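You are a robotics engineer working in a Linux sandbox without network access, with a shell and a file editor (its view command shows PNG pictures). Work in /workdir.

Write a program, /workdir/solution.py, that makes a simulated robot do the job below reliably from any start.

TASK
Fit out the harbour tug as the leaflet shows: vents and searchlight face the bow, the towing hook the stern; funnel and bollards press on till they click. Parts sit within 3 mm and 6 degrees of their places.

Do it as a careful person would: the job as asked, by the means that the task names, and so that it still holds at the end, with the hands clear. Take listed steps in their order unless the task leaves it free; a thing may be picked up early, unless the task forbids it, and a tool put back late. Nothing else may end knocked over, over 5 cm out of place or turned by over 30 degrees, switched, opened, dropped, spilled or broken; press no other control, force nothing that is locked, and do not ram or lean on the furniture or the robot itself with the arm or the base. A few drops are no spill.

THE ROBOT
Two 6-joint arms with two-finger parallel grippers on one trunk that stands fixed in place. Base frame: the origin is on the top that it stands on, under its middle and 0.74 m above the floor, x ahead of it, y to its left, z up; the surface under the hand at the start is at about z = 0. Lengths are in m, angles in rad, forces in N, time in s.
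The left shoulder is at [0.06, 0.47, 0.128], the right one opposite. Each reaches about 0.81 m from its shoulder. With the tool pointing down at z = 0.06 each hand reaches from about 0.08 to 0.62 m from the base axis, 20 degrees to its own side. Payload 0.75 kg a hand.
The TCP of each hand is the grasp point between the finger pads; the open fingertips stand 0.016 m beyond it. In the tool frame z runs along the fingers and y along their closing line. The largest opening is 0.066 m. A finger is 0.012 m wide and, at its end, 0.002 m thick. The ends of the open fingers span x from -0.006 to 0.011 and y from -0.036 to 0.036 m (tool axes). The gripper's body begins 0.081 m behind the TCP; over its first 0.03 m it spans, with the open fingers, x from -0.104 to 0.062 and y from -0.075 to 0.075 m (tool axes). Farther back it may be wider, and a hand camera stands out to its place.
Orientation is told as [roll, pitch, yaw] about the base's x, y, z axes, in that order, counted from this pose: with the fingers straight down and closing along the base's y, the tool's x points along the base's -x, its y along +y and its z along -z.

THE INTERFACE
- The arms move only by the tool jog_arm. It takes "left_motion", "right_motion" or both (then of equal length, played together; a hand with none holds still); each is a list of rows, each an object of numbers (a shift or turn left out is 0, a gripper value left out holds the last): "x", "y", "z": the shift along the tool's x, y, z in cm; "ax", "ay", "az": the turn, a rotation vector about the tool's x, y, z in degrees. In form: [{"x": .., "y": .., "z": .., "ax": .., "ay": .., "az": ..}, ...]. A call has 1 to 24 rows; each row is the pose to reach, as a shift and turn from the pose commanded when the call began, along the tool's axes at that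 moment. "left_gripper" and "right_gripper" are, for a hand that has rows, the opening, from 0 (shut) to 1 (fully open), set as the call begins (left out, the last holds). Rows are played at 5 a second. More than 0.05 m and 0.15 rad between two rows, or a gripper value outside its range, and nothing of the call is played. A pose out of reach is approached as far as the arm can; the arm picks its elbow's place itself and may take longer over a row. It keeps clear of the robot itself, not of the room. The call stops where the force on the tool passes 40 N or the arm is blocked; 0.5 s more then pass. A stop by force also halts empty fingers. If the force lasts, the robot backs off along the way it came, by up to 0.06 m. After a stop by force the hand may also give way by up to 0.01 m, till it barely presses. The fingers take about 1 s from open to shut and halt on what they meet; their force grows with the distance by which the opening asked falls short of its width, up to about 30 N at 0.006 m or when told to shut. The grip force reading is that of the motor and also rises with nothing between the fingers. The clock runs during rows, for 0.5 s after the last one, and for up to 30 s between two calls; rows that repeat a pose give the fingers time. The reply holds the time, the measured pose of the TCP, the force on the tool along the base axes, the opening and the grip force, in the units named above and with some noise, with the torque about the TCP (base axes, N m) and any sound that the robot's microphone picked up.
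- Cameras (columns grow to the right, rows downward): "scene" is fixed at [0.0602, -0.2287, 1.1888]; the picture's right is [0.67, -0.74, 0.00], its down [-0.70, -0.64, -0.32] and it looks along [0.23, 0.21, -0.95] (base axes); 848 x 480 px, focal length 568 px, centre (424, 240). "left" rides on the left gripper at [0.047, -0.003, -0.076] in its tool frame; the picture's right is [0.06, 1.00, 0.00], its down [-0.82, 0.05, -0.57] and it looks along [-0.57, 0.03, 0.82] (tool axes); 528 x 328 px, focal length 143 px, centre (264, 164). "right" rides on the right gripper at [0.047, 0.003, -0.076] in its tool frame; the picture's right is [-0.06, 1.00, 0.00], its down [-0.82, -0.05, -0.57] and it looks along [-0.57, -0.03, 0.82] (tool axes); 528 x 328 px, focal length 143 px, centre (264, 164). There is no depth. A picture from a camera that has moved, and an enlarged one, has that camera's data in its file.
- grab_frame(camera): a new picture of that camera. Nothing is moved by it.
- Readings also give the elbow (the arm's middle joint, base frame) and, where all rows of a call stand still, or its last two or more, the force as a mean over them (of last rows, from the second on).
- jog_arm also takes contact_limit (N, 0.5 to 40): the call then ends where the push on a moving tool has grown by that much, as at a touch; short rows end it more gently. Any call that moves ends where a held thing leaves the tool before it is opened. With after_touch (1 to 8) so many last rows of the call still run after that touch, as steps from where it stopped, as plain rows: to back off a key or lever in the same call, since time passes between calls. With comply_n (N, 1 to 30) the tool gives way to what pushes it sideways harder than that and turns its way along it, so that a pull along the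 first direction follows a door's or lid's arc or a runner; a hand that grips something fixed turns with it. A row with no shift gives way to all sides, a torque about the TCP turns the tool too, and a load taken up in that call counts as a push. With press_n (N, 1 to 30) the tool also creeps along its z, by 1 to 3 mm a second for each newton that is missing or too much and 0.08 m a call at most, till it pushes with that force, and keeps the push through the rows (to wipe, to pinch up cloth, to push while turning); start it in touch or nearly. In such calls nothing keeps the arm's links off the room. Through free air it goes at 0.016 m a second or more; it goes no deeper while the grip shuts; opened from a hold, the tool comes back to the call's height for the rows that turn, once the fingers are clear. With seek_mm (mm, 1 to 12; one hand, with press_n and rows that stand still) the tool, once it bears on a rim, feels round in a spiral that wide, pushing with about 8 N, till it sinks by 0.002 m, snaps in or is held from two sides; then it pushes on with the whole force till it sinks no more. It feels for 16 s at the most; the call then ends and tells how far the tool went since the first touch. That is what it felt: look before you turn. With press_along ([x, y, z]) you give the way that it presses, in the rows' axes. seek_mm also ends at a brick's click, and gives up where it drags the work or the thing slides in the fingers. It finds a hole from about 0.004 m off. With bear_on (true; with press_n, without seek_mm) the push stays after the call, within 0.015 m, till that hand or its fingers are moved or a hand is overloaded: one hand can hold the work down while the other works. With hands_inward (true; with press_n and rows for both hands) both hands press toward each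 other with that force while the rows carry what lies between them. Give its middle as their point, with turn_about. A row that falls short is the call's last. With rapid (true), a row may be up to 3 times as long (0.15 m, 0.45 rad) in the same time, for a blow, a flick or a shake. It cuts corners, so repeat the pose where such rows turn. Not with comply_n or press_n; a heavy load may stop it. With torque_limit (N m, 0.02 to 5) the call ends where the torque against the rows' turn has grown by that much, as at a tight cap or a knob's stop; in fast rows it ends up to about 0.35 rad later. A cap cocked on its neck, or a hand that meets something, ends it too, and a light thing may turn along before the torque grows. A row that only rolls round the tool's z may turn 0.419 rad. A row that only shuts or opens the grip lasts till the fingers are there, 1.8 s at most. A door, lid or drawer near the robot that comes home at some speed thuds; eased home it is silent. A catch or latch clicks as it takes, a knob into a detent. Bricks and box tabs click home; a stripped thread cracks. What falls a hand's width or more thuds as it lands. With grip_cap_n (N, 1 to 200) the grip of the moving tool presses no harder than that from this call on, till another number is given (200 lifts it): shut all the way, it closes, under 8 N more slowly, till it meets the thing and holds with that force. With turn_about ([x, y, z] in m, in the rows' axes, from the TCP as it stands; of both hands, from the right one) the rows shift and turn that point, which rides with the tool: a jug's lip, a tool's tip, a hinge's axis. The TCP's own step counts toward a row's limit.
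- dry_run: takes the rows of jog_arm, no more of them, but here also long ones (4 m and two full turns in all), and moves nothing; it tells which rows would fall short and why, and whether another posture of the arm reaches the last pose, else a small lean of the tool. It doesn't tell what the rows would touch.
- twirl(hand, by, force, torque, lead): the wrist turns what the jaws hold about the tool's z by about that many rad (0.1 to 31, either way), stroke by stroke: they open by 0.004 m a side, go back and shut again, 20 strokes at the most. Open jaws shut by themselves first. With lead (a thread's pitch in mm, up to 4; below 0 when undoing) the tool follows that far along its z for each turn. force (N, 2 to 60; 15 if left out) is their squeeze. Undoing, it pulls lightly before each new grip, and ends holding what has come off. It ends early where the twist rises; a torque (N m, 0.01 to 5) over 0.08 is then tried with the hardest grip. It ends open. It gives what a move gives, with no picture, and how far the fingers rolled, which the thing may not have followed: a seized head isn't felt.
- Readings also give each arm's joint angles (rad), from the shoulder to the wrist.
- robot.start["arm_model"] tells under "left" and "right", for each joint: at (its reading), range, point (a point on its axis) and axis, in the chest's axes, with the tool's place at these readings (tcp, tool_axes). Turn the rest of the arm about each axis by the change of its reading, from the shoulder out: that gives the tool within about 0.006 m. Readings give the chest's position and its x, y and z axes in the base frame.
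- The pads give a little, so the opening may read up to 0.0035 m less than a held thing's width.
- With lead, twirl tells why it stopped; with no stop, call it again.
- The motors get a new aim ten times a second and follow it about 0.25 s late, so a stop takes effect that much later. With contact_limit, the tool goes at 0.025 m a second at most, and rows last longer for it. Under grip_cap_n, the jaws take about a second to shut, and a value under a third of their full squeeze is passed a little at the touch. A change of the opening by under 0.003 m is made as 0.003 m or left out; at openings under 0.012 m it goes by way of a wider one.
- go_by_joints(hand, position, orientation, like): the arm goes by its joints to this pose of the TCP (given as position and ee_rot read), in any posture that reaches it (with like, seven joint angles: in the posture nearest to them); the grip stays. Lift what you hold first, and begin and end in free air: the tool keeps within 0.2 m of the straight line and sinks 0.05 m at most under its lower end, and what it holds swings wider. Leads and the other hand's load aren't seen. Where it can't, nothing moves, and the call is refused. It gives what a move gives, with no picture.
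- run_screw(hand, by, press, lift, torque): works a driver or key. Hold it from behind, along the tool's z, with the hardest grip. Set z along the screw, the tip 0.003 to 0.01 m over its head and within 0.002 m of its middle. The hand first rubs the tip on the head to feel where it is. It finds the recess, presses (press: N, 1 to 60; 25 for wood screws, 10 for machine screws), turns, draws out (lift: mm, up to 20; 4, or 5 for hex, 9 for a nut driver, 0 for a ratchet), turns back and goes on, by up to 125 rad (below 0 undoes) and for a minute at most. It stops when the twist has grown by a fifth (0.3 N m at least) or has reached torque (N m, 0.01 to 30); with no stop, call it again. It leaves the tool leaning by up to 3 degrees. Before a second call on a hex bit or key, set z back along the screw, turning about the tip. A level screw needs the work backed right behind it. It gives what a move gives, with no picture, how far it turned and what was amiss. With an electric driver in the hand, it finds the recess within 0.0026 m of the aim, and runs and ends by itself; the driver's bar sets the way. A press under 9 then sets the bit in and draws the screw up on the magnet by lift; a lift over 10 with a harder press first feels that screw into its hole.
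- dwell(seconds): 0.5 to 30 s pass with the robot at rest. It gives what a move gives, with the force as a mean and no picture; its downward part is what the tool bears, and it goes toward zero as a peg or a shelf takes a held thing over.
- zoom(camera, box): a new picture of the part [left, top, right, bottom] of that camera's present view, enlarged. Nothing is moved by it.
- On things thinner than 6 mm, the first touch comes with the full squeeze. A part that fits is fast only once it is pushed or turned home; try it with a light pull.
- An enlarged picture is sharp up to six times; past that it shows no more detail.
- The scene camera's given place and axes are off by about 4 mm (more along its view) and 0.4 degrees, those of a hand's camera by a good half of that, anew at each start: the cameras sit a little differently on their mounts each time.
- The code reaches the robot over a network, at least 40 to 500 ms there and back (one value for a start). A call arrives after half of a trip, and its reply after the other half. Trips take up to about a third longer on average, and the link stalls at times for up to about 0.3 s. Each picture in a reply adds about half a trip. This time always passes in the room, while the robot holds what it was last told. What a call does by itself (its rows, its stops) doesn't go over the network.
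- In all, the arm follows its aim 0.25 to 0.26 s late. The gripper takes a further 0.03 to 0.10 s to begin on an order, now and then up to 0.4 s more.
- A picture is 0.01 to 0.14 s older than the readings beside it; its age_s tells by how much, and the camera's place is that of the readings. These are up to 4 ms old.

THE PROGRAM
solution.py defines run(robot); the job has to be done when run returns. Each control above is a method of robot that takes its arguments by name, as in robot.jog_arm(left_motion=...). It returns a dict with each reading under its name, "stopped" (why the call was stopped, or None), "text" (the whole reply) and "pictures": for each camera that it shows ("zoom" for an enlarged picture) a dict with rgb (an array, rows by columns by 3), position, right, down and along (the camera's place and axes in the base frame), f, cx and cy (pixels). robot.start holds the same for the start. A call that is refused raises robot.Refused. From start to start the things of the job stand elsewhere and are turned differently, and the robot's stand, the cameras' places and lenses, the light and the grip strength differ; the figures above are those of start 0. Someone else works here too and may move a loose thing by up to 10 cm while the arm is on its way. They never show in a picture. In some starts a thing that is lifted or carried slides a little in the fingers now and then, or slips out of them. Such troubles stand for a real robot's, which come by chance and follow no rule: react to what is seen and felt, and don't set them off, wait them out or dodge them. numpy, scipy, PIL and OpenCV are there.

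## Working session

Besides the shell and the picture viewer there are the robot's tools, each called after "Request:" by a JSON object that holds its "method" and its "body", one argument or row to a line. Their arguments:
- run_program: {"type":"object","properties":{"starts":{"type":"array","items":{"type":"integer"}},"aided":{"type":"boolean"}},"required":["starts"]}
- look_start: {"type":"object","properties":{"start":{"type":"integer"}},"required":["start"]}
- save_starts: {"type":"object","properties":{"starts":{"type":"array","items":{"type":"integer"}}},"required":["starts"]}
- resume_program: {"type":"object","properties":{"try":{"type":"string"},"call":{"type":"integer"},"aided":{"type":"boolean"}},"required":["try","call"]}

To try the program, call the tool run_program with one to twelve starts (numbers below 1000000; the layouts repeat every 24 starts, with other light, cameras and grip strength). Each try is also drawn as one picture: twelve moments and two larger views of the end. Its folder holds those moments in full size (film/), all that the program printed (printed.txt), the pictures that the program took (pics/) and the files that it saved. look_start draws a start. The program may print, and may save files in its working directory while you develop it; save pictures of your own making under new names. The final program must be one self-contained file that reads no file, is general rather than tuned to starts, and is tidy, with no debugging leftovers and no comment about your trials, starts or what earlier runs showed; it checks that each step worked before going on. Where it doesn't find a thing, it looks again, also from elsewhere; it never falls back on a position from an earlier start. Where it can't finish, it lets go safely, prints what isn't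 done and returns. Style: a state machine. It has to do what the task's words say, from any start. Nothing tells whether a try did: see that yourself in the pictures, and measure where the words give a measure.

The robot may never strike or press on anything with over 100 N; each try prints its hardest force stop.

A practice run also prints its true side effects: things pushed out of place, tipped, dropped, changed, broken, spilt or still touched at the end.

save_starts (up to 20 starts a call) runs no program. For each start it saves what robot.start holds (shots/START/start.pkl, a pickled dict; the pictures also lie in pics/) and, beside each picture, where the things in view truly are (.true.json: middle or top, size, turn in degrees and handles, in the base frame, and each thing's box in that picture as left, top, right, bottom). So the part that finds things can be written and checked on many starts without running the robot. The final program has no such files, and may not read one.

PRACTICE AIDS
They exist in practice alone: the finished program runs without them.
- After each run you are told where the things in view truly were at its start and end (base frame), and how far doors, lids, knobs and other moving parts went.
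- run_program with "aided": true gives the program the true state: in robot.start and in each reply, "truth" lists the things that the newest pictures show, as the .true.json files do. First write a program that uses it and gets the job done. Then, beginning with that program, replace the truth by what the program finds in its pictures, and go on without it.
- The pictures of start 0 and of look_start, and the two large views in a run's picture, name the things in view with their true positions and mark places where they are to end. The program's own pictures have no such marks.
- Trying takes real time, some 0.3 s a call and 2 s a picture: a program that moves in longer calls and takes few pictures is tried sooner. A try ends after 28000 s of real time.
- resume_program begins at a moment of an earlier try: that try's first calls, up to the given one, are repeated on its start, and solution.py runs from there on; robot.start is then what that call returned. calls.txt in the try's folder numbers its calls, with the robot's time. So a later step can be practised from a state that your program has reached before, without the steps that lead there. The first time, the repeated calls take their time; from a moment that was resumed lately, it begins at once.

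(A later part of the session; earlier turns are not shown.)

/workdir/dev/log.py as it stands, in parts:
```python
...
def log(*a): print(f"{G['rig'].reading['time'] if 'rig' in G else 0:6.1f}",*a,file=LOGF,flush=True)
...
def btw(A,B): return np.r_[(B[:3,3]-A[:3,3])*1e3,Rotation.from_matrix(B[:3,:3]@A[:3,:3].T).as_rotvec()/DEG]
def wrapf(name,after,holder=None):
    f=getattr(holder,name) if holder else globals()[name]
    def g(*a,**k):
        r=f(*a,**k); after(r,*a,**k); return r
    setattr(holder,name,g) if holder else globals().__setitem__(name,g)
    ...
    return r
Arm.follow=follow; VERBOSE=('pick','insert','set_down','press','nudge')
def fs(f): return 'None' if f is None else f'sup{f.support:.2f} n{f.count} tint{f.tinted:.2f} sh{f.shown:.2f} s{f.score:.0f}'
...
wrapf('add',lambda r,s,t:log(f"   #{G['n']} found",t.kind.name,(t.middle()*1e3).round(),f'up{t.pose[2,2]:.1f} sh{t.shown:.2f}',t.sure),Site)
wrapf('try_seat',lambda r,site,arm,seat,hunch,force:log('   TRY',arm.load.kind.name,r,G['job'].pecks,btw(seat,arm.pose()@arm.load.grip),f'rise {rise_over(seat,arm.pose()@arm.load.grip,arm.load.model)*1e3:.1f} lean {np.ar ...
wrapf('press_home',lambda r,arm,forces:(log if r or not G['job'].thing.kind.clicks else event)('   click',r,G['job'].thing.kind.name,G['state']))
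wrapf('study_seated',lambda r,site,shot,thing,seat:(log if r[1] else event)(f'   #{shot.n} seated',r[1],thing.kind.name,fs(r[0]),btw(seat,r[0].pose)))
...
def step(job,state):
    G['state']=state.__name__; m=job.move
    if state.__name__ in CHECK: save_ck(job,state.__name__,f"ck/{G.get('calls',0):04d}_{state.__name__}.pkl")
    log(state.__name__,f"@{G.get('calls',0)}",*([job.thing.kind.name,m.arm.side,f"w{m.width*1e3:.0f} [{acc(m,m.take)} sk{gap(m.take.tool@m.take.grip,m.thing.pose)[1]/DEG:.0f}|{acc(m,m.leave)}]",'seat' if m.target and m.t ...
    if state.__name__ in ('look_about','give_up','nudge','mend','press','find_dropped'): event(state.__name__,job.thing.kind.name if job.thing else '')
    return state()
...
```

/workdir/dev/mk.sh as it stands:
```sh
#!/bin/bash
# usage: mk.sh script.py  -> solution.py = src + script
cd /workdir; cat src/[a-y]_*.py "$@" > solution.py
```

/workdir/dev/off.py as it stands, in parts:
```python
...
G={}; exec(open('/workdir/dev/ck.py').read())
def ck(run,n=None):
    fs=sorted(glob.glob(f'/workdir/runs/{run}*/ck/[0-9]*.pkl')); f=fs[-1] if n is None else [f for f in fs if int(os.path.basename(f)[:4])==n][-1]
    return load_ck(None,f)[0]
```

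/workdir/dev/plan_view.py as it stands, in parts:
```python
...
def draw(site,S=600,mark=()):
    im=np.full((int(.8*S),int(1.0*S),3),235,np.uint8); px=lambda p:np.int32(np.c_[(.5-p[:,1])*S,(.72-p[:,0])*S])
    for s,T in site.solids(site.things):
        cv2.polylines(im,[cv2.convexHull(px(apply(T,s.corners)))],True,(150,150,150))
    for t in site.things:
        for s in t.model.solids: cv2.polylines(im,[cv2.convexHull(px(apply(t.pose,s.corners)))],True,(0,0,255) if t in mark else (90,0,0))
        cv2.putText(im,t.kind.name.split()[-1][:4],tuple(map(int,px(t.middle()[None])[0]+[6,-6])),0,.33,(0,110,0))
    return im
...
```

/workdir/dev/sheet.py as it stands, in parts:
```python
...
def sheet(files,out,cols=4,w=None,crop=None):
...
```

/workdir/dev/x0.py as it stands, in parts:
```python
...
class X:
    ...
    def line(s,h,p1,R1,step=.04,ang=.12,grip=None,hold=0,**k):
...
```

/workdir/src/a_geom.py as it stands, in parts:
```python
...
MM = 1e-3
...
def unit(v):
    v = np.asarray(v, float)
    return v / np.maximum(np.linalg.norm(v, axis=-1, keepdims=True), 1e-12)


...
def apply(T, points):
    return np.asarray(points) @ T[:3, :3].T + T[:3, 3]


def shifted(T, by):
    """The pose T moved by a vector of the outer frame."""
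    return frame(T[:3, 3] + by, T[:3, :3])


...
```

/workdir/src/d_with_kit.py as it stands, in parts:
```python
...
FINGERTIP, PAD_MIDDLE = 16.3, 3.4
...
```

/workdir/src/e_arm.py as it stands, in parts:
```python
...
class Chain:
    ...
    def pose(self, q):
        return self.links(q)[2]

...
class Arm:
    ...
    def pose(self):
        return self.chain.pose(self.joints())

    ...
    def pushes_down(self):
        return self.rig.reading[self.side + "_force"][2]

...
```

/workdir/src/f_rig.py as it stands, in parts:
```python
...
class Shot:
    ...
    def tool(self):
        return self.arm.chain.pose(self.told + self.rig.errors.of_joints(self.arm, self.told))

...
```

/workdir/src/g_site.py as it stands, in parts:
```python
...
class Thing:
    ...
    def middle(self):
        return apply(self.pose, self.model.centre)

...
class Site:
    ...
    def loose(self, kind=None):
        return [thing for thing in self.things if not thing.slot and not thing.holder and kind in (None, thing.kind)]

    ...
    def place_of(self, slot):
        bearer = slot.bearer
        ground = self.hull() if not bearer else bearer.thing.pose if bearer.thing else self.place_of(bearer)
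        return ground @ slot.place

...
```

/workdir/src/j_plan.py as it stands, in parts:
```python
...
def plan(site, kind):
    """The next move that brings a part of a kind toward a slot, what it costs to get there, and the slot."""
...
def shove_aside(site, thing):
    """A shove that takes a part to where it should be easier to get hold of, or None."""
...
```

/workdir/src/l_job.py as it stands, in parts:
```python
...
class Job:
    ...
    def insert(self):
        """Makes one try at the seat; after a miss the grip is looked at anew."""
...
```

```bash
cd /workdir && cat src/i_find.py && cat dev/ck.py dev/off.py
```

```text
# ---------------------------------------------------------------- finding parts in pictures

WORK_AREA = np.array([[-0.065, -0.56], [0.68, 0.56]])
DECK_POINTS = np.array([[x, y, DECK + 1] for x in range(-180, 180, 6) for y in range(-48, 49, 6)
                        if (abs(y) < 30 if abs(x) > 100 else abs(y) > 33)]) * MM


def on_table(points):
    return ((points[..., :2] > WORK_AREA[0]) & (points[..., :2] < WORK_AREA[1])).all(-1)


def level_doubt(T, shift, height, tilt, turn):
    """The covariance of a pose from deviations (mm, degrees) along and about the base's axes."""
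    carry = adjoint(frame(axes=T[:3, :3].T))
    return carry @ spread([shift, shift, height], [tilt, tilt, turn]) @ carry.T


def swept(points, shifts):
    """The x, y and z of the points after each of the shifts."""
    return np.float32(points.T.copy())[:, None] + np.float32(shifts.T.copy())[:, :, None]


class Spot:
    """A place where a picture shows something unknown: a convex outline at the height of a low part."""

    def __init__(self, outline):
        self.outline, self.middle = outline, (outline.min(0) + outline.max(0)) / 2
        self.radius = np.linalg.norm(outline - self.middle, axis=1).max()


class Search:
    """Tells parts from the bare table in one picture; but names the known things that are to be looked for too."""

    level, ground, doubt = 0.0, (0, 0, -0.1), (2, 0.3, 0.3, 6)

    def __init__(self, site, shot, but=()):
        self.site, self.shot, self.but, self.likenesses = site, shot, list(but), {}
        self.refresh()
        tint = np.log((self.view.image + 10) / (self.grey() + 10))
        self.tint = np.stack([tint[..., 0] - tint[..., 1], tint[..., 2] - tint[..., 1], tint.mean(2)])
        self.bare = np.maximum(self.likeness(self.ground), 0.3)

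    def grey(self):
        """The table's colour in this picture, or in the camera's last one that showed enough of it."""
        enough = self.free.mean() > 0.1
        if enough or self.shot.camera not in self.site.greys:
            pixels = self.view.image[(self.free > 0) | (not enough)][::7]
            dull = np.ptp(pixels, axis=1) / (pixels.mean(1) + 1)
            self.site.greys[self.shot.camera] = np.median(pixels[dull <= np.percentile(dull, 55)], 0)
        return self.site.greys[self.shot.camera]

    def shows_ground(self, points):
        free = (np.abs(points[..., :2] - WORK_AREA.mean(0)) < np.ptp(WORK_AREA, axis=0) / 2 + 0.03).all(-1)
        free[free] = ~self.view.blockers.hides(points[free], self.view.pose[:3, 3], 2 * MM)
        return free

    def refresh(self):
        """Works out anew where the picture shows the ground, as far as the known things go."""
        self.view = self.site.view(self.shot, self.but)
        pixels = np.stack(np.meshgrid(*[np.arange(1.5, size, 4) for size in self.view.shape]), -1)
        free = self.shows_ground(self.view.on_level(pixels, self.level))
        self.free = cv2.resize(free.astype(np.uint8), tuple(self.view.shape), interpolation=cv2.INTER_NEAREST)

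    def likeness(self, colour):
        if colour not in self.likenesses:
            (red, blue, light), depth = self.tint, float(np.hypot(*colour[:2]))
            share = np.clip((red * colour[0] + blue * colour[1]) / (depth ** 2 + 1e-6), 0.55, 1.2)
            off = ((red - share * colour[0]) ** 2 + (blue - share * colour[1]) ** 2) / (0.06 + 0.1 * depth) ** 2
            light = np.maximum(light, colour[2]) if colour == COLOURS["black"] else light
            self.likenesses[colour] = np.exp(-0.5 * (off + (light - colour[2]) ** 2 / (0.4 + 0.4 * min(depth, 0.5)) ** 2))
        return self.likenesses[colour]

    def hints(self, names):
        """For each colour, how much more each pixel is like it than like the ground."""
        return np.array([self.likeness(COLOURS[name]) - self.bare for name in names])

    def scale(self, point):
        """Pixels to the metre at a point."""
        return self.view.f / max((point - self.view.pose[:3, 3]) @ self.view.pose[:3, 2], 0.03)

    def spots(self):
        """The places on the table where there are edges or colours that nothing known accounts for."""
        sharp = self.view.edge_field(1).max(0) > 50
        odd = (np.hypot(self.tint[0], self.tint[1]) > 0.25) | (self.tint[2] > 0.35)
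        marks = (sharp | odd) * cv2.erode(self.free, np.ones((3, 3)))
        _, labels, stats, _ = cv2.connectedComponentsWithStats(cv2.morphologyEx(marks, cv2.MORPH_CLOSE, np.ones((5, 5))))
        spots = []
        for label in np.nonzero(stats[1:, cv2.CC_STAT_AREA] > 12)[0] + 1:
            pixels = cv2.convexHull(np.argwhere(labels == label)[:, ::-1].astype(np.float32))[:, 0]
            spot = Spot(self.view.on_level(pixels, 0.012))
            if on_table(spot.middle) and min(cv2.minAreaRect(pixels)[1]) > 4 * MM * self.scale(spot.middle):
                spot.marks = stats[label, cv2.CC_STAT_AREA] / self.scale(spot.middle) ** 2
                spots.append(spot)
        return sorted(spots, key=lambda spot: -spot.marks)

    def spot_of(self, thing):
        corners = thing.corners()
        corners[:, 2] = np.minimum(corners[:, 2], 0.05)
        return Spot(self.view.on_level(self.view.project(corners), 0.012))

    def judge(self, kind, fit):
        """Adds to a fit how well the colours agree, how much of the part shows, and what it explains in all."""
        eye = apply(inverse(fit.pose), self.view.pose[:3, 3])
        points, colours = kind.model.surface(eye)
        points = apply(fit.pose, points)
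        seen = self.view.sees(points)
        length = fit.count * 3.0 / self.scale(fit.pose[:3, 3]) / MM
        fit.kind, fit.shown, fit.traced, fit.tinted, fit.score = kind, seen.mean(), (fit.support - 0.3) * length, 0.0, 0.0
        if seen.any():
            names, which = np.unique(colours[seen], return_inverse=True)
            local = apply(inverse(self.view.pose), points[seen]).T
            fit.tinted = self.view.look_up(np.array([self.likeness(COLOURS[name]) for name in names]), which, local).mean()
            hint = self.view.look_up(self.hints(names), which, local).mean()
            fit.score = (fit.support - 0.35 + 0.6 * hint) * length
        return fit

    def confirm(self, kind, T, cov):
        """Fits a part near a pose."""
        return self.judge(kind, locate(kind.model, self.view, T, cov + self.shot.doubt(T), 3.0, 1500))

    def guesses(self, kind, rest, spot):
        """The likeliest poses of a part that lies in a certain way at a spot."""
        view, model, scale = self.view, kind.model, self.scale(spot.middle)
        radius = np.linalg.norm(apply(rest, model.points)[:, :2], axis=1).max()
        step = max(radius / 9, 1.3 / scale, spot.radius / 25, 1.3 * MM)
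        span = np.arange(0, spot.radius + 0.6 * radius, step)
        shifts = np.stack(np.meshgrid(*[np.r_[-span[:0:-1], span]] * 2, [0.0]), -1).reshape(-1, 3)
        centre = view.on_level(view.project(spot.middle), self.level + min(apply(rest, model.centre)[2], 0.025))
        centre[2] = self.level
        period = 2 * np.pi / (kind.turns if abs(rest[2, 2]) > 0.99 else 1)
        names = sorted(set(model.colours) - {""})
        layers = self.hints(names) * self.free
        into_view = inverse(view.pose)
        shifts = shifts @ view.pose[:3, :3]

        def colour_scores(layers, T, shifts, most):
            points, colours = model.surface(apply(inverse(T), view.pose[:3, 3]))
            some = slice(None, None, len(points) // most + 1)
            return view.look_up(layers, np.searchsorted(names, colours[some]), swept(apply(into_view @ T, points[some]), shifts)).mean(1)

        inside = cv2.fillConvexPoly(np.zeros_like(self.free), cv2.convexHull(np.int32(view.project(spot.outline))), 1)
        likely = (layers + self.bare) * (inside & self.free)
        rough = np.max([colour_scores(likely, frame(centre, rot_z(yaw)) @ rest, shifts, 25)
                        for yaw in np.arange(0, period, np.pi / 4)], 0)
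        if rough.max() < 0.15:
            return []
        shifts = shifts[np.argsort(-rough)[:250]]
        first = shifts[:30].mean(0)
        centre, shifts = centre + view.pose[:3, :3] @ first, shifts - first
        blur = 2 * int(0.8 * step * scale + 0.5) + 1
        field = (view.edge_field(blur) - 35) * (self.free > 0)
        found = []
        for yaw in np.arange(0, period - 1e-6, period / np.ceil(period / min(1.8 * step / radius, 0.27))):
            T = frame(centre, rot_z(yaw)) @ rest
            trace = view.outline(model, T, max(3.0, radius * scale / 9), blocked=False)
            edges = view.look_up(field, trace.directions(), swept(apply(trace.local, trace.points), shifts))
            scores = edges @ trace.shares() / 100 + 0.6 * colour_scores(layers, T, shifts, 50)
            found.append((scores.max(), yaw, shifted(T, view.pose[:3, :3] @ shifts[scores.argmax()])))
        peaks = [entry for before, entry, after in zip(found[-1:] + found, found, found[1:] + found[:1])
                 if entry[0] >= max(before[0], after[0], 0.05)]
        return [(score, T) for score, _, T in peaks]

    def recognise(self, kinds, spot, any_way=False):
        """The fits of parts at a spot, the best first."""
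        fits = []
        for kind in kinds:
            found = [entry for rest in (kind.rests if any_way else kind.usual) for entry in self.guesses(kind, rest, spot)]
            found.sort(key=lambda entry: -entry[0])
            fits += [self.confirm(kind, T, level_doubt(T, *self.doubt)) for score, T in found[:4] if score > 0.6 * found[0][0]]
        return sorted(fits, key=lambda fit: -fit.score)


class DeckSearch(Search):
    """Looks for parts that have come to lie on the hull, at about a level and maybe tilted."""

    ground, doubt = (0.185, -0.36, 0.0), (2, 5, 8, 8)

    def __init__(self, site, shot, level):
        self.level = level
        super().__init__(site, shot)

    def grey(self):
        points = apply(self.site.hull(), DECK_POINTS)
        column, row = np.int32(self.view.project(points[self.view.sees(points, 0.0)]) + 0.5).T
        if len(row) < 15:
            return self.site.greys[self.shot.camera]
        return (np.median(self.view.image[row, column], 0) + 10) / [1.37, 1.137, 0.793] - 10

    def shows_ground(self, points):
        floors = [HULL] + [slot.thing for slot in self.site.fitted() if slot.step < 4]
        free = (np.abs(apply(inverse(self.site.hull()), points) - HULL.centre) < HULL.size / 2 + 0.015)[..., :2].all(-1)
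        free[free] = ~Cover(self.site.blockers(self.shot, floors)).hides(points[free], self.view.pose[:3, 3], MM)
        return free

    def spots(self):
        """Squares that cover the deck, as far as the picture shows it."""
        square = np.array([[-1, -1, 0], [1, -1, 0], [1, 1, 0], [-1, 1, 0]]) * 0.03
        spots = [Spot(apply(self.site.hull(), square + [x, y, self.level + 0.012]))
                 for x in np.arange(-0.192, 0.22, 0.05) for y in (-0.045, 0.0, 0.045)]
        return [spot for spot in spots if self.view.frames(spot.middle[None], 20).all()]

    def settled(self, fit):
        """The fit's pose, moved along the line of sight till the part rests on something; None if it can't."""
        model = fit.kind.model
        shifts = np.outer(np.arange(-15, 15, 0.5) * MM, unit(apply(fit.pose, model.centre) - self.view.pose[:3, 3]))
        free = Room(self.site.solids()).for_load(frames(fit.pose[:3, 3] + shifts, fit.pose[:3, :3]), model) > -MM
        return shifted(fit.pose, shifts[free][-1]) if free.any() and not free[-1] else None


def alike(kind, A, B):
    """Whether two poses of a part are much the same, but for its equal turns."""
    turn = min(gap(A, B @ equal)[1] for equal in kind.equals)
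    return turn < 0.5 and np.linalg.norm(apply(A, kind.model.centre) - apply(B, kind.model.centre)) < 0.4 * kind.model.size.max()


def plain(fit):
    return fit.support > 0.55 and fit.tinted > 0.25 and fit.shown > 0.6


def likely(fit):
    return fit.support > 0.5 and fit.tinted > (0.25 if fit.support < 0.75 else 0.12) and fit.score > 20


def borne_out(fit):
    """Whether a fit bears out a part that was known to be there."""
    return likely(fit) or fit.support > 0.62 and fit.traced > 25


def take_stock(site, shot, any_way=False, keep=()):
    """Brings the list of loose parts, other than those to keep, in line with a picture."""
    search, doubted = Search(site, shot), []
    for thing in site.loose():
        if thing not in keep and search.view.frames(thing.corners()).all():
            search.view = site.view(shot, [thing])
            fit = search.confirm(thing.kind, thing.pose, thing.cov)
            if thing.sure and borne_out(fit):
                if shot.arm and plain(fit):
                    thing.pose, thing.seen = fit.pose, shot.number
            elif fit.shown > min(thing.shown, 0.6):
                site.things.remove(thing)
                doubted.append(thing)
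    tried = []
    while True:
        search.refresh()
        spots = [search.spot_of(thing) for thing in doubted]
        spots = [spot for spot in search.spots() + spots if search.view.frames(spot.middle[None], 25).all()
                 and all(np.linalg.norm(spot.middle - middle) > 0.006 for middle in tried)]
        if not spots or len(tried) > 12:
            return
        tried.append(spots[0].middle)
        fits = search.recognise(site.wanted(), spots[0], any_way or any(thing.fallen() for thing in doubted))
        fits = [fit for fit in fits if likely(fit) and not site.occupied(fit)]
        if fits and (plain(fits[0]) or fits[0].kind in site.missing()):
            best = fits[0]
            rival = max((fit.score for fit in fits if fit.kind is not best.kind or not alike(best.kind, fit.pose, best.pose)), default=0)
            thing = Thing(best.kind, best.pose, level_doubt(best.pose, 2, 0.5, 0.4, 3))
            former = [old for old in doubted if old.kind is best.kind and np.linalg.norm(old.middle() - thing.middle()) < 0.04]
            doubted = [old for old in doubted if old not in former]
            thing.shown, thing.seen, thing.eyes = best.shown, shot.number, sum((old.eyes for old in former), [])
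            thing.sure = bool(shot.arm) and plain(best) and rival < 0.86 * best.score
            site.add(thing)


def take_stock_aboard(site, shot):
    """Lists the missing parts that a picture shows lying on the hull or on its hatches."""
    fits = []
    for level in (DECK * MM - 0.004, 0.103)[:1 + any(slot.step > 2 for slot in site.fitted())]:
        search = DeckSearch(site, shot, level)
        fits += [(fit, search) for spot in search.spots() for fit in search.recognise(site.missing(), spot, True) if plain(fit)]
    for fit, search in sorted(fits, key=lambda found: -found[0].score):
        pose = search.settled(fit) if likely(fit) and fit.kind in site.missing() and not site.occupied(fit) else None
        if pose is not None:
            thing = Thing(fit.kind, pose, level_doubt(pose, 2, 1.5, 4, 4))
            thing.sure, thing.seen = True, shot.number
            site.add(thing)


def look_again(site, shot, thing):
    """Corrects the pose of a part, and of those beside it, by a close picture; tells whether it may still be there."""
    search, kind = Search(site, shot, [thing]), thing.kind
    best = search.confirm(kind, thing.pose, thing.cov)
    if not thing.aboard():
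        for fit in search.recognise([kind], search.spot_of(thing), thing.fallen()):
            if fit.score > (1.05 if alike(kind, fit.pose, thing.pose) else 1.2) * best.score and not site.occupied(fit, [thing]):
                best = fit
    if not borne_out(best):
        return best.shown < 0.45
    thing.pose = min(best.pose @ kind.equals, key=lambda pose: gap(pose, thing.pose)[1])
    take_stock(site, shot, keep=[thing])
    return True


def scan(site, camera, any_way=False):
    """Looks over the table with one camera, and more closely at whatever is unknown or unsure."""
    rig = site.rig
    wide = Search(site, rig.shoot(camera))
    eye, framed = wide.view.pose[:3, 3], []
    clear = wide.view.sees(site.unseen, 0.012, 20) & (np.linalg.norm(site.unseen - eye, axis=1) < wide.view.f / 380)
    site.unseen = site.unseen[~clear]
    spots = [spot for spot in wide.spots() if site.missing() and wide.scale(spot.middle) > 300]
    if camera in rig.arms:
        spots += [wide.spot_of(thing) for thing in site.loose() if not thing.sure and unit(eye - thing.middle())[2] > 0.8
                  and site.view(wide.shot, [thing]).sees(apply(thing.pose, thing.model.points[::9])).mean() > 0.5]
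    for spot in spots:
        if not any(view.frames(spot.outline, 25).all() for view in framed):
            shot = rig.shoot(camera, np.r_[spot.outline, spot.outline + 0.015 * UP], 0.025, 6.0)
            take_stock(site, shot, any_way)
            framed.append(shot.sight())


def table_points(site):
    """Points all over the bare table, a little above it."""
    grid = np.stack(np.meshgrid(*[np.arange(low + 0.02, high - 0.04, 0.02) for low, high in WORK_AREA.T], [0.01]), -1).reshape(-1, 3)
    if site.leaflet is not None:
        local = apply(inverse(site.leaflet), grid)
        grid = grid[(local[:, 0] < 0) | (np.abs(local[:, 1]) > 0.21)]
    return grid[Cover(site.solids()).distance(grid, 0.02) > 0.008]


def deck_stations(site, point, reach):
    """Points round each of the stretches of the deck that lie within reach of a point, the nearest first."""
    corners = np.array([[x, y, z] for x in (-0.07, 0, 0.07) for y in (-0.06, 0, 0.06) for z in (0.085, 0.11)])
    stations = [apply(site.hull(), corners + [x, 0, 0]) for x in (-0.155, -0.05, 0.055, 0.16)]
    distances = [np.linalg.norm((points.mean(0) - point)[:2]) for points in stations]
    return [stations[k] for k in np.argsort(distances) if distances[k] < reach]


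def look_at(site, points, distance, but=(), earlier=(), slant=0.0):
    """Takes a hand's camera to a good view of the points, at about a slant and unlike earlier ones; tells the arm."""
    middle, cover = (points.min(0) + points.max(0)) / 2, Cover(site.solids(but))
    ways = [rot_z(turn + lean) @ rot_y(lean) @ UP for lean in (0.1, 0.35, 0.6, 0.85) for turn in np.arange(6) * np.pi / 3]
    merits = [(~cover.hides(points, middle + distance * way)).mean() - 0.3 * (1 + 4 * slant) * (np.arccos(way[2]) - slant) ** 2
              - 0.5 * sum(unit(eye - middle) @ way > 0.93 for eye in earlier) for way in ways]
    for k in np.argsort(merits)[::-1]:
        choices = [(effort(arm.joints(), posture) + 8 * np.linalg.norm(middle - arm.chain.base[:3, 3]), arm, posture)
                   for arm in site.rig.arms.values() if not arm.load
                   for posture in viewpoints(site, arm, middle + distance * ways[k], middle)[:1]]
        for _, arm, posture in sorted(choices, key=lambda choice: choice[0]):
            if route(site, arm, posture, FULL_OPENING) is not None:
                travel(site, arm, posture, FULL_OPENING)
                return arm
    return None
import pickle,os,types,shutil
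def save_ck(job,state,f):
    kinds={id(s.kind):('kind',s.kind.name) for s in job.site.slots}; kinds.update({id(s.kind.model):('model',s.kind.name) for s in job.site.slots})
    kinds[id(job.rig.robot)]=('robot',''); kinds[id(job.site.standing)]=('standing','')
    class P(pickle.Pickler):
        def persistent_id(s,o):
            if isinstance(o,(type,types.FunctionType)) and globals().get(o.__name__) is o: return ('global',o.__name__)
            return kinds.get(id(o))
    os.makedirs(os.path.dirname(f),exist_ok=True); job.rig.reading.pop('pictures',None)
    P(open(f,'wb')).dump((job,state,G.get('calls',0)))
def load_ck(robot,f):
    start=pickle.load(open(os.path.dirname(f)+'/start.pkl','rb')); fake=types.SimpleNamespace(start=start); fresh=Job(fake)
    if robot is not None: os.makedirs('ck',exist_ok=True); shutil.copy(os.path.dirname(f)+'/start.pkl','ck/start.pkl')
    K={s.kind.name:s.kind for s in fresh.site.slots}
    class U(pickle.Unpickler):
        def persistent_load(s,p):
            a,n=p; return {'global':lambda:globals()[n],'kind':lambda:K[n],'model':lambda:K[n].model,'robot':lambda:robot or fake,'standing':lambda:fresh.site.standing}[a]()
    job,state,calls=U(open(f,'rb')).load(); th=Thing(fresh.site.slots[0].kind,np.eye(4),None)
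    for o,n in [(job,fresh),(job.site,fresh.site),(job.rig,fresh.rig),*zip(job.arms,fresh.arms),*zip(job.site.slots,fresh.site.slots)]+[(t,th) for t in job.site.things]:
        for k,v in vars(n).items():
            if not hasattr(o,k): setattr(o,k,v)
    if robot is not None: job.rig.reading.update({k:v for k,v in robot.start.items() if k!='pictures'})
    return job,state,calls
# offline stand-ins for Site / Shot from saved pictures
from refit import *
import time
SLOTS=kit_slots(); KINDS=list(dict.fromkeys(s.kind for s in SLOTS)); KIND={k.name:k for k in KINDS}
KIND['tug searchlight']=KIND['searchlight']; KIND['deck bollard']=KIND['bollard']
class FakeRobot:
    def __init__(s,st): s.start=st
RIG=Rig(FakeRobot(load("/workdir/shots/0/start.pkl")),print)
class OShot:
    def __init__(s,f):
        s.d=d=load(f) if isinstance(f,str) else f; s.name=f; s.number=RIG.shots=RIG.shots+1; s.camera=d['cam']; s.view=View(d); s.arm=RIG.arms.get(s.camera); s.opening=d['opening']
        s.postures={RIG.arms[h]:p for h,p in d['arms']}
    def tool(s): return s.d['tool']
    def pose(s): return s.d['est']
    def doubt(s,T): A=adjoint(inverse(T)); return A@s.d['doubt0']@A.T+Shot.wobble(s,T)
def osite(d):
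    site=Site(RIG); site.hull_start=d['hull']; site.leaflet=d['leaflet']; return site
G={}; exec(open('/workdir/dev/ck.py').read())
def ck(run,n=None):
    fs=sorted(glob.glob(f'/workdir/runs/{run}*/ck/[0-9]*.pkl')); f=fs[-1] if n is None else [f for f in fs if int(os.path.basename(f)[:4])==n][-1]
    return load_ck(None,f)[0]
```

```bash
cd /workdir/dev && cat > /tmp/e2.py <<'EOF'
import sys; sys.path.insert(0,'/workdir/dev')
import re
p='/workdir/dev/log.py'; s=open(p).read()
s=s.replace("wrapf('try_seat',lambda r,site,arm,seat,hunch,force:","wrapf('try_seat',lambda r,site,arm,slot,seat,hunch,force:")
s=s.replace("""wrapf('press_home',lambda r,arm,forces:(log if r or not G['job'].thing.kind.clicks else event)('   click',r,G['job'].thing.kind.name,G['state']))""",
"""wrapf('press_home',lambda r,arm,slot,most:(log if slot.clicked else event)('   click',slot.clicked,slot.kind.name,f'F {arm.pushes_down():.0f}'))
wrapf('hear',lambda r,s,snapped:(log if snapped else event)('   HEAR',snapped,G.get('state')),Job)
wrapf('study_ground',lambda r,site,arm,slot:log('   ground',btw(site.place_of(slot),r)))""")
s=s.replace("if state.__name__ in ('look_about','give_up','nudge','mend','press','find_dropped')","if state.__name__ in ('look_about','give_up','shove','mend','feel','find_dropped')")
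s=s.replace("VERBOSE=('pick','insert','set_down','press','nudge')","VERBOSE=('pick','insert','set_down','press','shove')")
open(p,'w').write(s)
EOF
python3 /tmp/e2.py; cat ed.py; cat refit.py | head -30; cat lib.py; cat plan_view.py
```

```text
def sub(path,*pairs):
    s=open('/workdir/src/'+path).read()
    for old,new in pairs:
        assert s.count(old)==1,(path,old,s.count(old))
        s=s.replace(old,new)
    open('/workdir/src/'+path,'w').write(s)
def between(path,a,b,new):
    s=open('/workdir/src/'+path).read(); assert s.count(a)==1,(path,a,s.count(a)); i=s.index(a); j=s.index(b,i+1) if b else len(s)
    open('/workdir/src/'+path,'w').write(s[:i]+new+s[j:])
from lib import *
from bundle import bundle, show
import inspect
exec(open('dev/kinds0.py').read())
def dview(f,extra=()):
    d=load(f); B=HULL.placed(d['hull'])+standing_things()+list(extra)
    if d['leaflet'] is not None: B+=LEAFLET.placed(d['leaflet'])
    if d['tool'] is not None: B+=[(s,d['tool']) for s in finger_solids(d['opening'])]
    v=View(d,d['est'],B); v.d=d; v.name=f; return v
def flat(T,xy,z,tilt,yaw):
    A=adjoint(frame((0,0,0),T[:3,:3].T)); return A@spread([xy,xy,z],[tilt,tilt,yaw])@A.T
def params(name): return {k:float(v.default) for k,v in inspect.signature(BUILD[name]).parameters.items()}
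def gather(name):
    m=MODELS[name]; obs=[]
    for f in sorted(glob.glob('runs/012_*/d/p*.pkl')):
        o=load(f)['thing']
        if o['name']!=name: continue
        st=int(f.split('start')[1].split('/')[0]); v=dview(f,[x for t in truth(st) if t['name'] in MODELS and np.linalg.norm(np.subtract(t['centre'],o['centre']))>.005 for x in MODELS[t['name']].placed(true_pose(t,MODELS[t['name']]))])
        Ts=[true_pose(o,m,k) for k in (np.arange(0,2,1/6) if name=='deck bollard' else (0,.5,1,1.5) if o['tilt']>45 else (0,))]
        fits=[(locate(m,v,T,flat(T,3,.7,.3,8 if name=='deck bollard' else 1.5),3,1500),T) for T in Ts]
        r,T=max(fits,key=lambda x:x[0].support)
        if r.support>.3 and r.count>40: obs.append(dict(views=[v],T=r.pose,prior=T,cov=flat(T,3,.7,.3,8 if name=='deck bollard' else 1.5),min=.3))
    return obs
if __name__=='__main__':
    ims=[]
    for name in BUILD:
        if sys.argv[1:] and not any(a in name for a in sys.argv[1:]): continue
        p=params(name); b=lambda q:BUILD[name](**q); obs=gather(name)
        for reach in (7,4,3): p,sd=bundle(b,p,list(p),obs,2,reach,verbose=False,psig={k:1. for k in p})
        print(name,len(obs),np.round(np.percentile([o['sup'] for o in obs],[10,50]),2),', '.join(f'{k}={v:.1f}' for k,v in p.items()))
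import glob,pickle,os,sys
exec(''.join(open(f).read() for f in sorted(glob.glob('/workdir/src/[a-y]_*.py'))))
np.set_printoptions(precision=4,suppress=True,linewidth=170)
sys.path.insert(0,'/workdir/dev')
from sheet import sheet
def load(f):
    d=pickle.load(open(f,'rb'))
    if isinstance(d,dict) and 'rgb' in d and np.ndim(d['rgb'])<3: d['rgb']=cv2.imdecode(d['rgb'],1)
    return d
def overlay(view,items,S=2,step=4,crop=None):
    im=cv2.resize(view.rgb[...,::-1],None,fx=S,fy=S,interpolation=cv2.INTER_CUBIC).copy(); ats=[]
    for k,(m,T) in enumerate(items):
        tr=view.outline(m,T,step); ats.append(tr.at)
        for a,w in zip(tr.at,tr.weight):
            p=(a+.5)*S-.5
            cv2.circle(im,(int(p[0]*16),int(p[1]*16)),10,[(0,255,0),(255,0,255),(255,255,0)][k%3] if w>=1 else (255,128,0),-1,cv2.LINE_AA,4)
    if crop and len(ats[0]):
        c=((ats[0].min(0)+ats[0].max(0))/2*S).astype(int); im=cv2.getRectSubPix(im,crop,(float(c[0]),float(c[1])))
    return im
from off import *
RUNS={0:('016_start0',),5:('016_start5',),8:('016_start8',)}
def first(i):
    fs=sorted(glob.glob(f'/workdir/runs/{"016" if i in (0,5,8) else "021"}_start{i}/ck/*_choose.pkl')); job=load_ck(None,fs[0])[0]
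    K={s.kind.name:s.kind for s in job.site.slots}; job.site.slots=kit_slots()
    for s in job.site.slots: s.kind=K[s.kind.name]
    return job
def draw(site,S=600,mark=()):
    im=np.full((int(.8*S),int(1.0*S),3),235,np.uint8); px=lambda p:np.int32(np.c_[(.5-p[:,1])*S,(.72-p[:,0])*S])
    for s,T in site.solids(site.things):
        cv2.polylines(im,[cv2.convexHull(px(apply(T,s.corners)))],True,(150,150,150))
    for t in site.things:
        for s in t.model.solids: cv2.polylines(im,[cv2.convexHull(px(apply(t.pose,s.corners)))],True,(0,0,255) if t in mark else (90,0,0))
        cv2.putText(im,t.kind.name.split()[-1][:4],tuple(map(int,px(t.middle()[None])[0]+[6,-6])),0,.33,(0,110,0))
    return im
if __name__=='__main__':
    ims=[]
    for i in range(12):
        job=first(i); site=job.site; E=[]
        for o in truth(i):
            if o['name'] not in KIND: continue
            k=KIND[o['name']]; T=true_pose(o,k.model); t=min([t for t in site.things if t.kind.name==k.name],key=lambda t:np.linalg.norm(t.middle()-o['centre']))
            d=(t.middle()-o['centre'])*1e3; a=min(gap(T,t.pose@e)[1] for e in k.equals)/DEG; E.append(d)
            if a>5 or np.linalg.norm(d)>9: print(i,k.name,d.round(1),round(a,1),t.sure)
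        print(i,'hull',site.hull()[:2,3].round(3),'mean',np.mean(E,0).round(1),'sd',np.std(E,0).round(1))
        im=draw(site); cv2.putText(im,str(i),(5,20),0,.7,(0,0,0),2); ims.append(im)
    sheet(ims,'t1.png',3)
```

```bash
cd /workdir && cat > dev/s1.py <<'EOF'
from plan_view import *
ims=[]
for run,name in (('024_start3','lifeboat'),('024_start9','bollard')):
    job=ck(run); site=job.site
    for thing in site.loose():
        if thing.kind.name==name:
            t=time.time(); m=shove_aside(site,thing); print(run,name,(thing.middle()*1e3).round(),'t',round(time.time()-t,1))
            if m:
                a=m.take; print('  ',a.arm.side,'tool',(a.tool[:3,3]*1e3).round(),'z',a.tool[:3,2].round(2),'empty',a.empty*1e3,'loaded',[(x*1e3).round() for x in a.loaded],'cost',a.cost)
                old=thing.pose.copy(); thing.pose=shifted(old,a.loaded[0]-0.011*unit(a.loaded[0])); t=time.time(); mv,c,sl=plan(site,thing.kind); print('   after: cost',c,mv and mv.take.cost,round(time.time()-t,1)); thing.pose=old
            im=draw(site,700,[thing])
            if m:
                px=lambda p:tuple(int(v) for v in ((.5-p[1])*700,(.72-p[0])*700))
                p=apply(a.tool,[PAD_MIDDLE*MM,0,FINGERTIP*MM]); cv2.arrowedLine(im,px(p),px(p+a.loaded[0]),(255,0,0),1); cv2.line(im,px(p),px(p-0.1*a.tool[:3,2]),(0,160,0),1)
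            ims.append(im)
sheet(ims,'t1.png',2)
EOF
python3 dev/s1.py
```

```text
024_start3 lifeboat [ 89. 342.  12.] t 0.5
   left tool [ 50. 332.  19.] z [ 0.24  0.42 -0.88] empty [-10.7871 -18.6838  39.4912] loaded [array([105.,   0.,   0.]), array([101.,   0.,   0.]), array([ 90., -19.,  39.])] cost 3.625860787688699
   after: cost 0.6694715251379988 0.6692433323018467 0.1
024_start9 bollard [464.  30.   8.] t 0.7
   left tool [458.  62.  19.] z [-0.34 -0.59 -0.73] empty [15.3369 26.5642 32.926 ] loaded [array([ 17., -42.,   0.]), array([ 16., -38.,   0.]), array([ 16., -38.,  45.])] cost 24.293549332709247
   after: cost 21.256840495774806 9.494648173709894 1.1
```

View /workdir/t1.png

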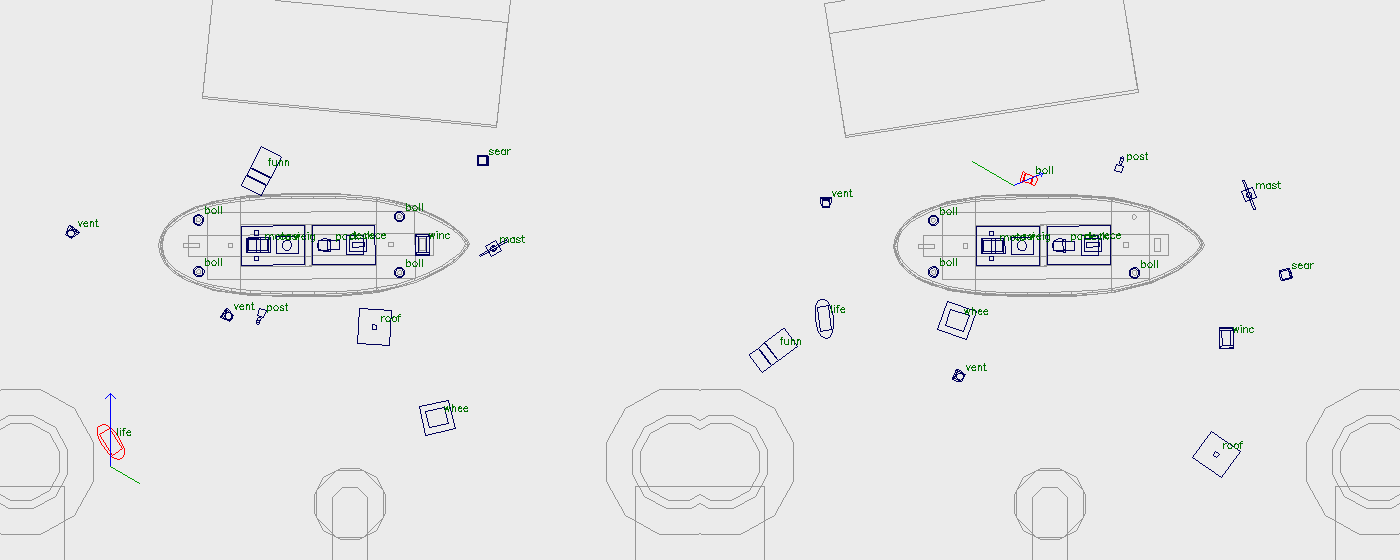

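```bash
cd /workdir && dev/mk.sh dev/log.py && cat dev/rE.py; python3 -m pyflakes solution.py 2>&1 | head; nproc; free -g; ls runs | tail -3; du -sh runs; df -h /workdir | tail -1
```

```text
def run(robot):
    job=begin(robot); state=getattr(job,G['first']); n=0
    try:
        while state and n<700 and not os.path.exists('/workdir/dev/STOP'):
            n+=1
            try: state=step(job,state)
            except Trouble as t: event('TROUBLE',G['state'],job.thing.kind.name if job.thing else '',t); state=job.recover
    except Exception: log(traceback.format_exc()); print(traceback.format_exc()[-300:])
    finish(job)
python3.13: No module named pyflakes
2
               total        used        free      shared  buff/cache   available
Mem:               3           0           3           0           0           3
Swap:              0           0           0
024_start7
024_start8
024_start9
3.4G	runs
/dev/vda        252G  4.9G   77G   7% /
```

```bash
cd /workdir && dev/mk.sh dev/log.py dev/rE.py && rm -f dev/STOP && cat > dev/names.py <<'EOF'
# poor man's pyflakes: undefined globals, unused top-level names and attributes, long lines
import ast,sys,builtins,re,symtable
src=open(sys.argv[1]).read(); tree=ast.parse(src); top=symtable.symtable(src,'x','exec')
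defined={s.get_name() for s in top.get_symbols() if s.is_assigned() or s.is_imported() or s.is_namespace()}
def walk(t):
    for s in t.get_symbols():
        if s.is_global() and s.is_referenced() and s.get_name() not in defined and not hasattr(builtins,s.get_name()): print('undefined',s.get_name(),'in',t.get_name())
        if t.get_type()=='function' and s.is_local() and not s.is_referenced() and s.get_name() not in('_','self') and not s.get_name().startswith('.') and not any(s.get_name() in [x.get_name() for x in c.get_symbols()] for c in t.get_children()): print('unused local',s.get_name(),'in',t.get_name())
    for c in t.get_children(): walk(c)
walk(top)
for n in sorted(defined):
    if len(re.findall(r'\b'+n+r'\b',src))<2 and n!='run': print('unused',n)
stores={n.attr for n in ast.walk(tree) if isinstance(n,ast.Attribute) and isinstance(n.ctx,ast.Store)}|{f.name for c in ast.walk(tree) if isinstance(c,ast.ClassDef) for f in c.body if isinstance(f,ast.FunctionDef)}
loads={n.attr for n in ast.walk(tree) if isinstance(n,ast.Attribute) and isinstance(n.ctx,ast.Load)}
print('attrs never read',sorted(stores-loads-{'__init__'}))
print('long lines',[(i+1,len(l)) for i,l in enumerate(src.split('\n')) if len(l)>int(sys.argv[2] if sys.argv[2:] else 135)])
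EOF
cat src/[a-y]_*.py > /tmp/pure.py; python3 dev/names.py /tmp/pure.py
```

```text
unused local z in oblong
unused local length in oblong
unused local width in oblong
unused local x in oblong
unused local y in oblong
unused local length in block
unused local width in block
unused local x in block
unused local y in block
unused local x in turned
unused local y in turned
unused local sides in turned
unused local T in placed
unused local strength in edge_field
unused local disc in edge_field
unused local model in refine
unused local step in locate
unused local reaches in locate
unused local length in stud
unused local width in stud
unused local bottom in stud
unused local x in stud
unused local y in stud
unused local width in portholes
unused local places in portholes
unused local z in portholes
unused local ring in portholes
unused local outline in prism
unused local plan in hull_model
unused local vent in engine_casing
unused local vent_side in engine_casing
unused local sill in wheelhouse
unused local lintel in wheelhouse
unused local post in wheelhouse
unused local across in wheelhouse
unused local along in wheelhouse
unused local cheek in anchor_winch
unused local outer in anchor_winch
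unused local x in lofted
unused local y in lofted
unused local diameter in funnel
unused local opening in finger_solids
unused local side in finger_solids
unused local rings in finger_solids
unused local axis in pinch
unused local width in pinch
unused local cost in pinch
unused local depth in pinch
unused local x in faces
unused local diameter in shaft
unused local heights in shaft
unused local cost in shaft
unused local depth in shaft
unused local x in shaft
unused local bitt in kit_slots
unused local vent in kit_slots
unused local marks in follow
unused local tool in arm_solids
unused local kind in loose
unused local kind in slots_for
unused local likely in guesses
unused local spot in recognise
unused local square in spots
unused local site in deck_stations
unused local point in deck_stations
unused local reach in deck_stations
unused local corners in deck_stations
unused local distance in look_at
unused local earlier in look_at
unused local slant in look_at
unused local cover in look_at
unused local k in look_at
unused local stances in by_cost
unused local cover in free_places
unused local keep_clear in move_by_stages
unused local room in plan
unused local turns in pointing
unused local tools in shoves
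unused wrap
attrs never read ['info', 'seen', 'share']
long lines [(1733, 137), (1849, 137), (2168, 137), (2226, 136)]
```

```bash
cd /workdir && sed -i '/unused local/d' dev/names.py && python3 dev/names.py /tmp/pure.py
```

```text
unused wrap
attrs never read ['info', 'seen', 'share']
long lines [(1733, 137), (1849, 137), (2168, 137), (2226, 136)]
```

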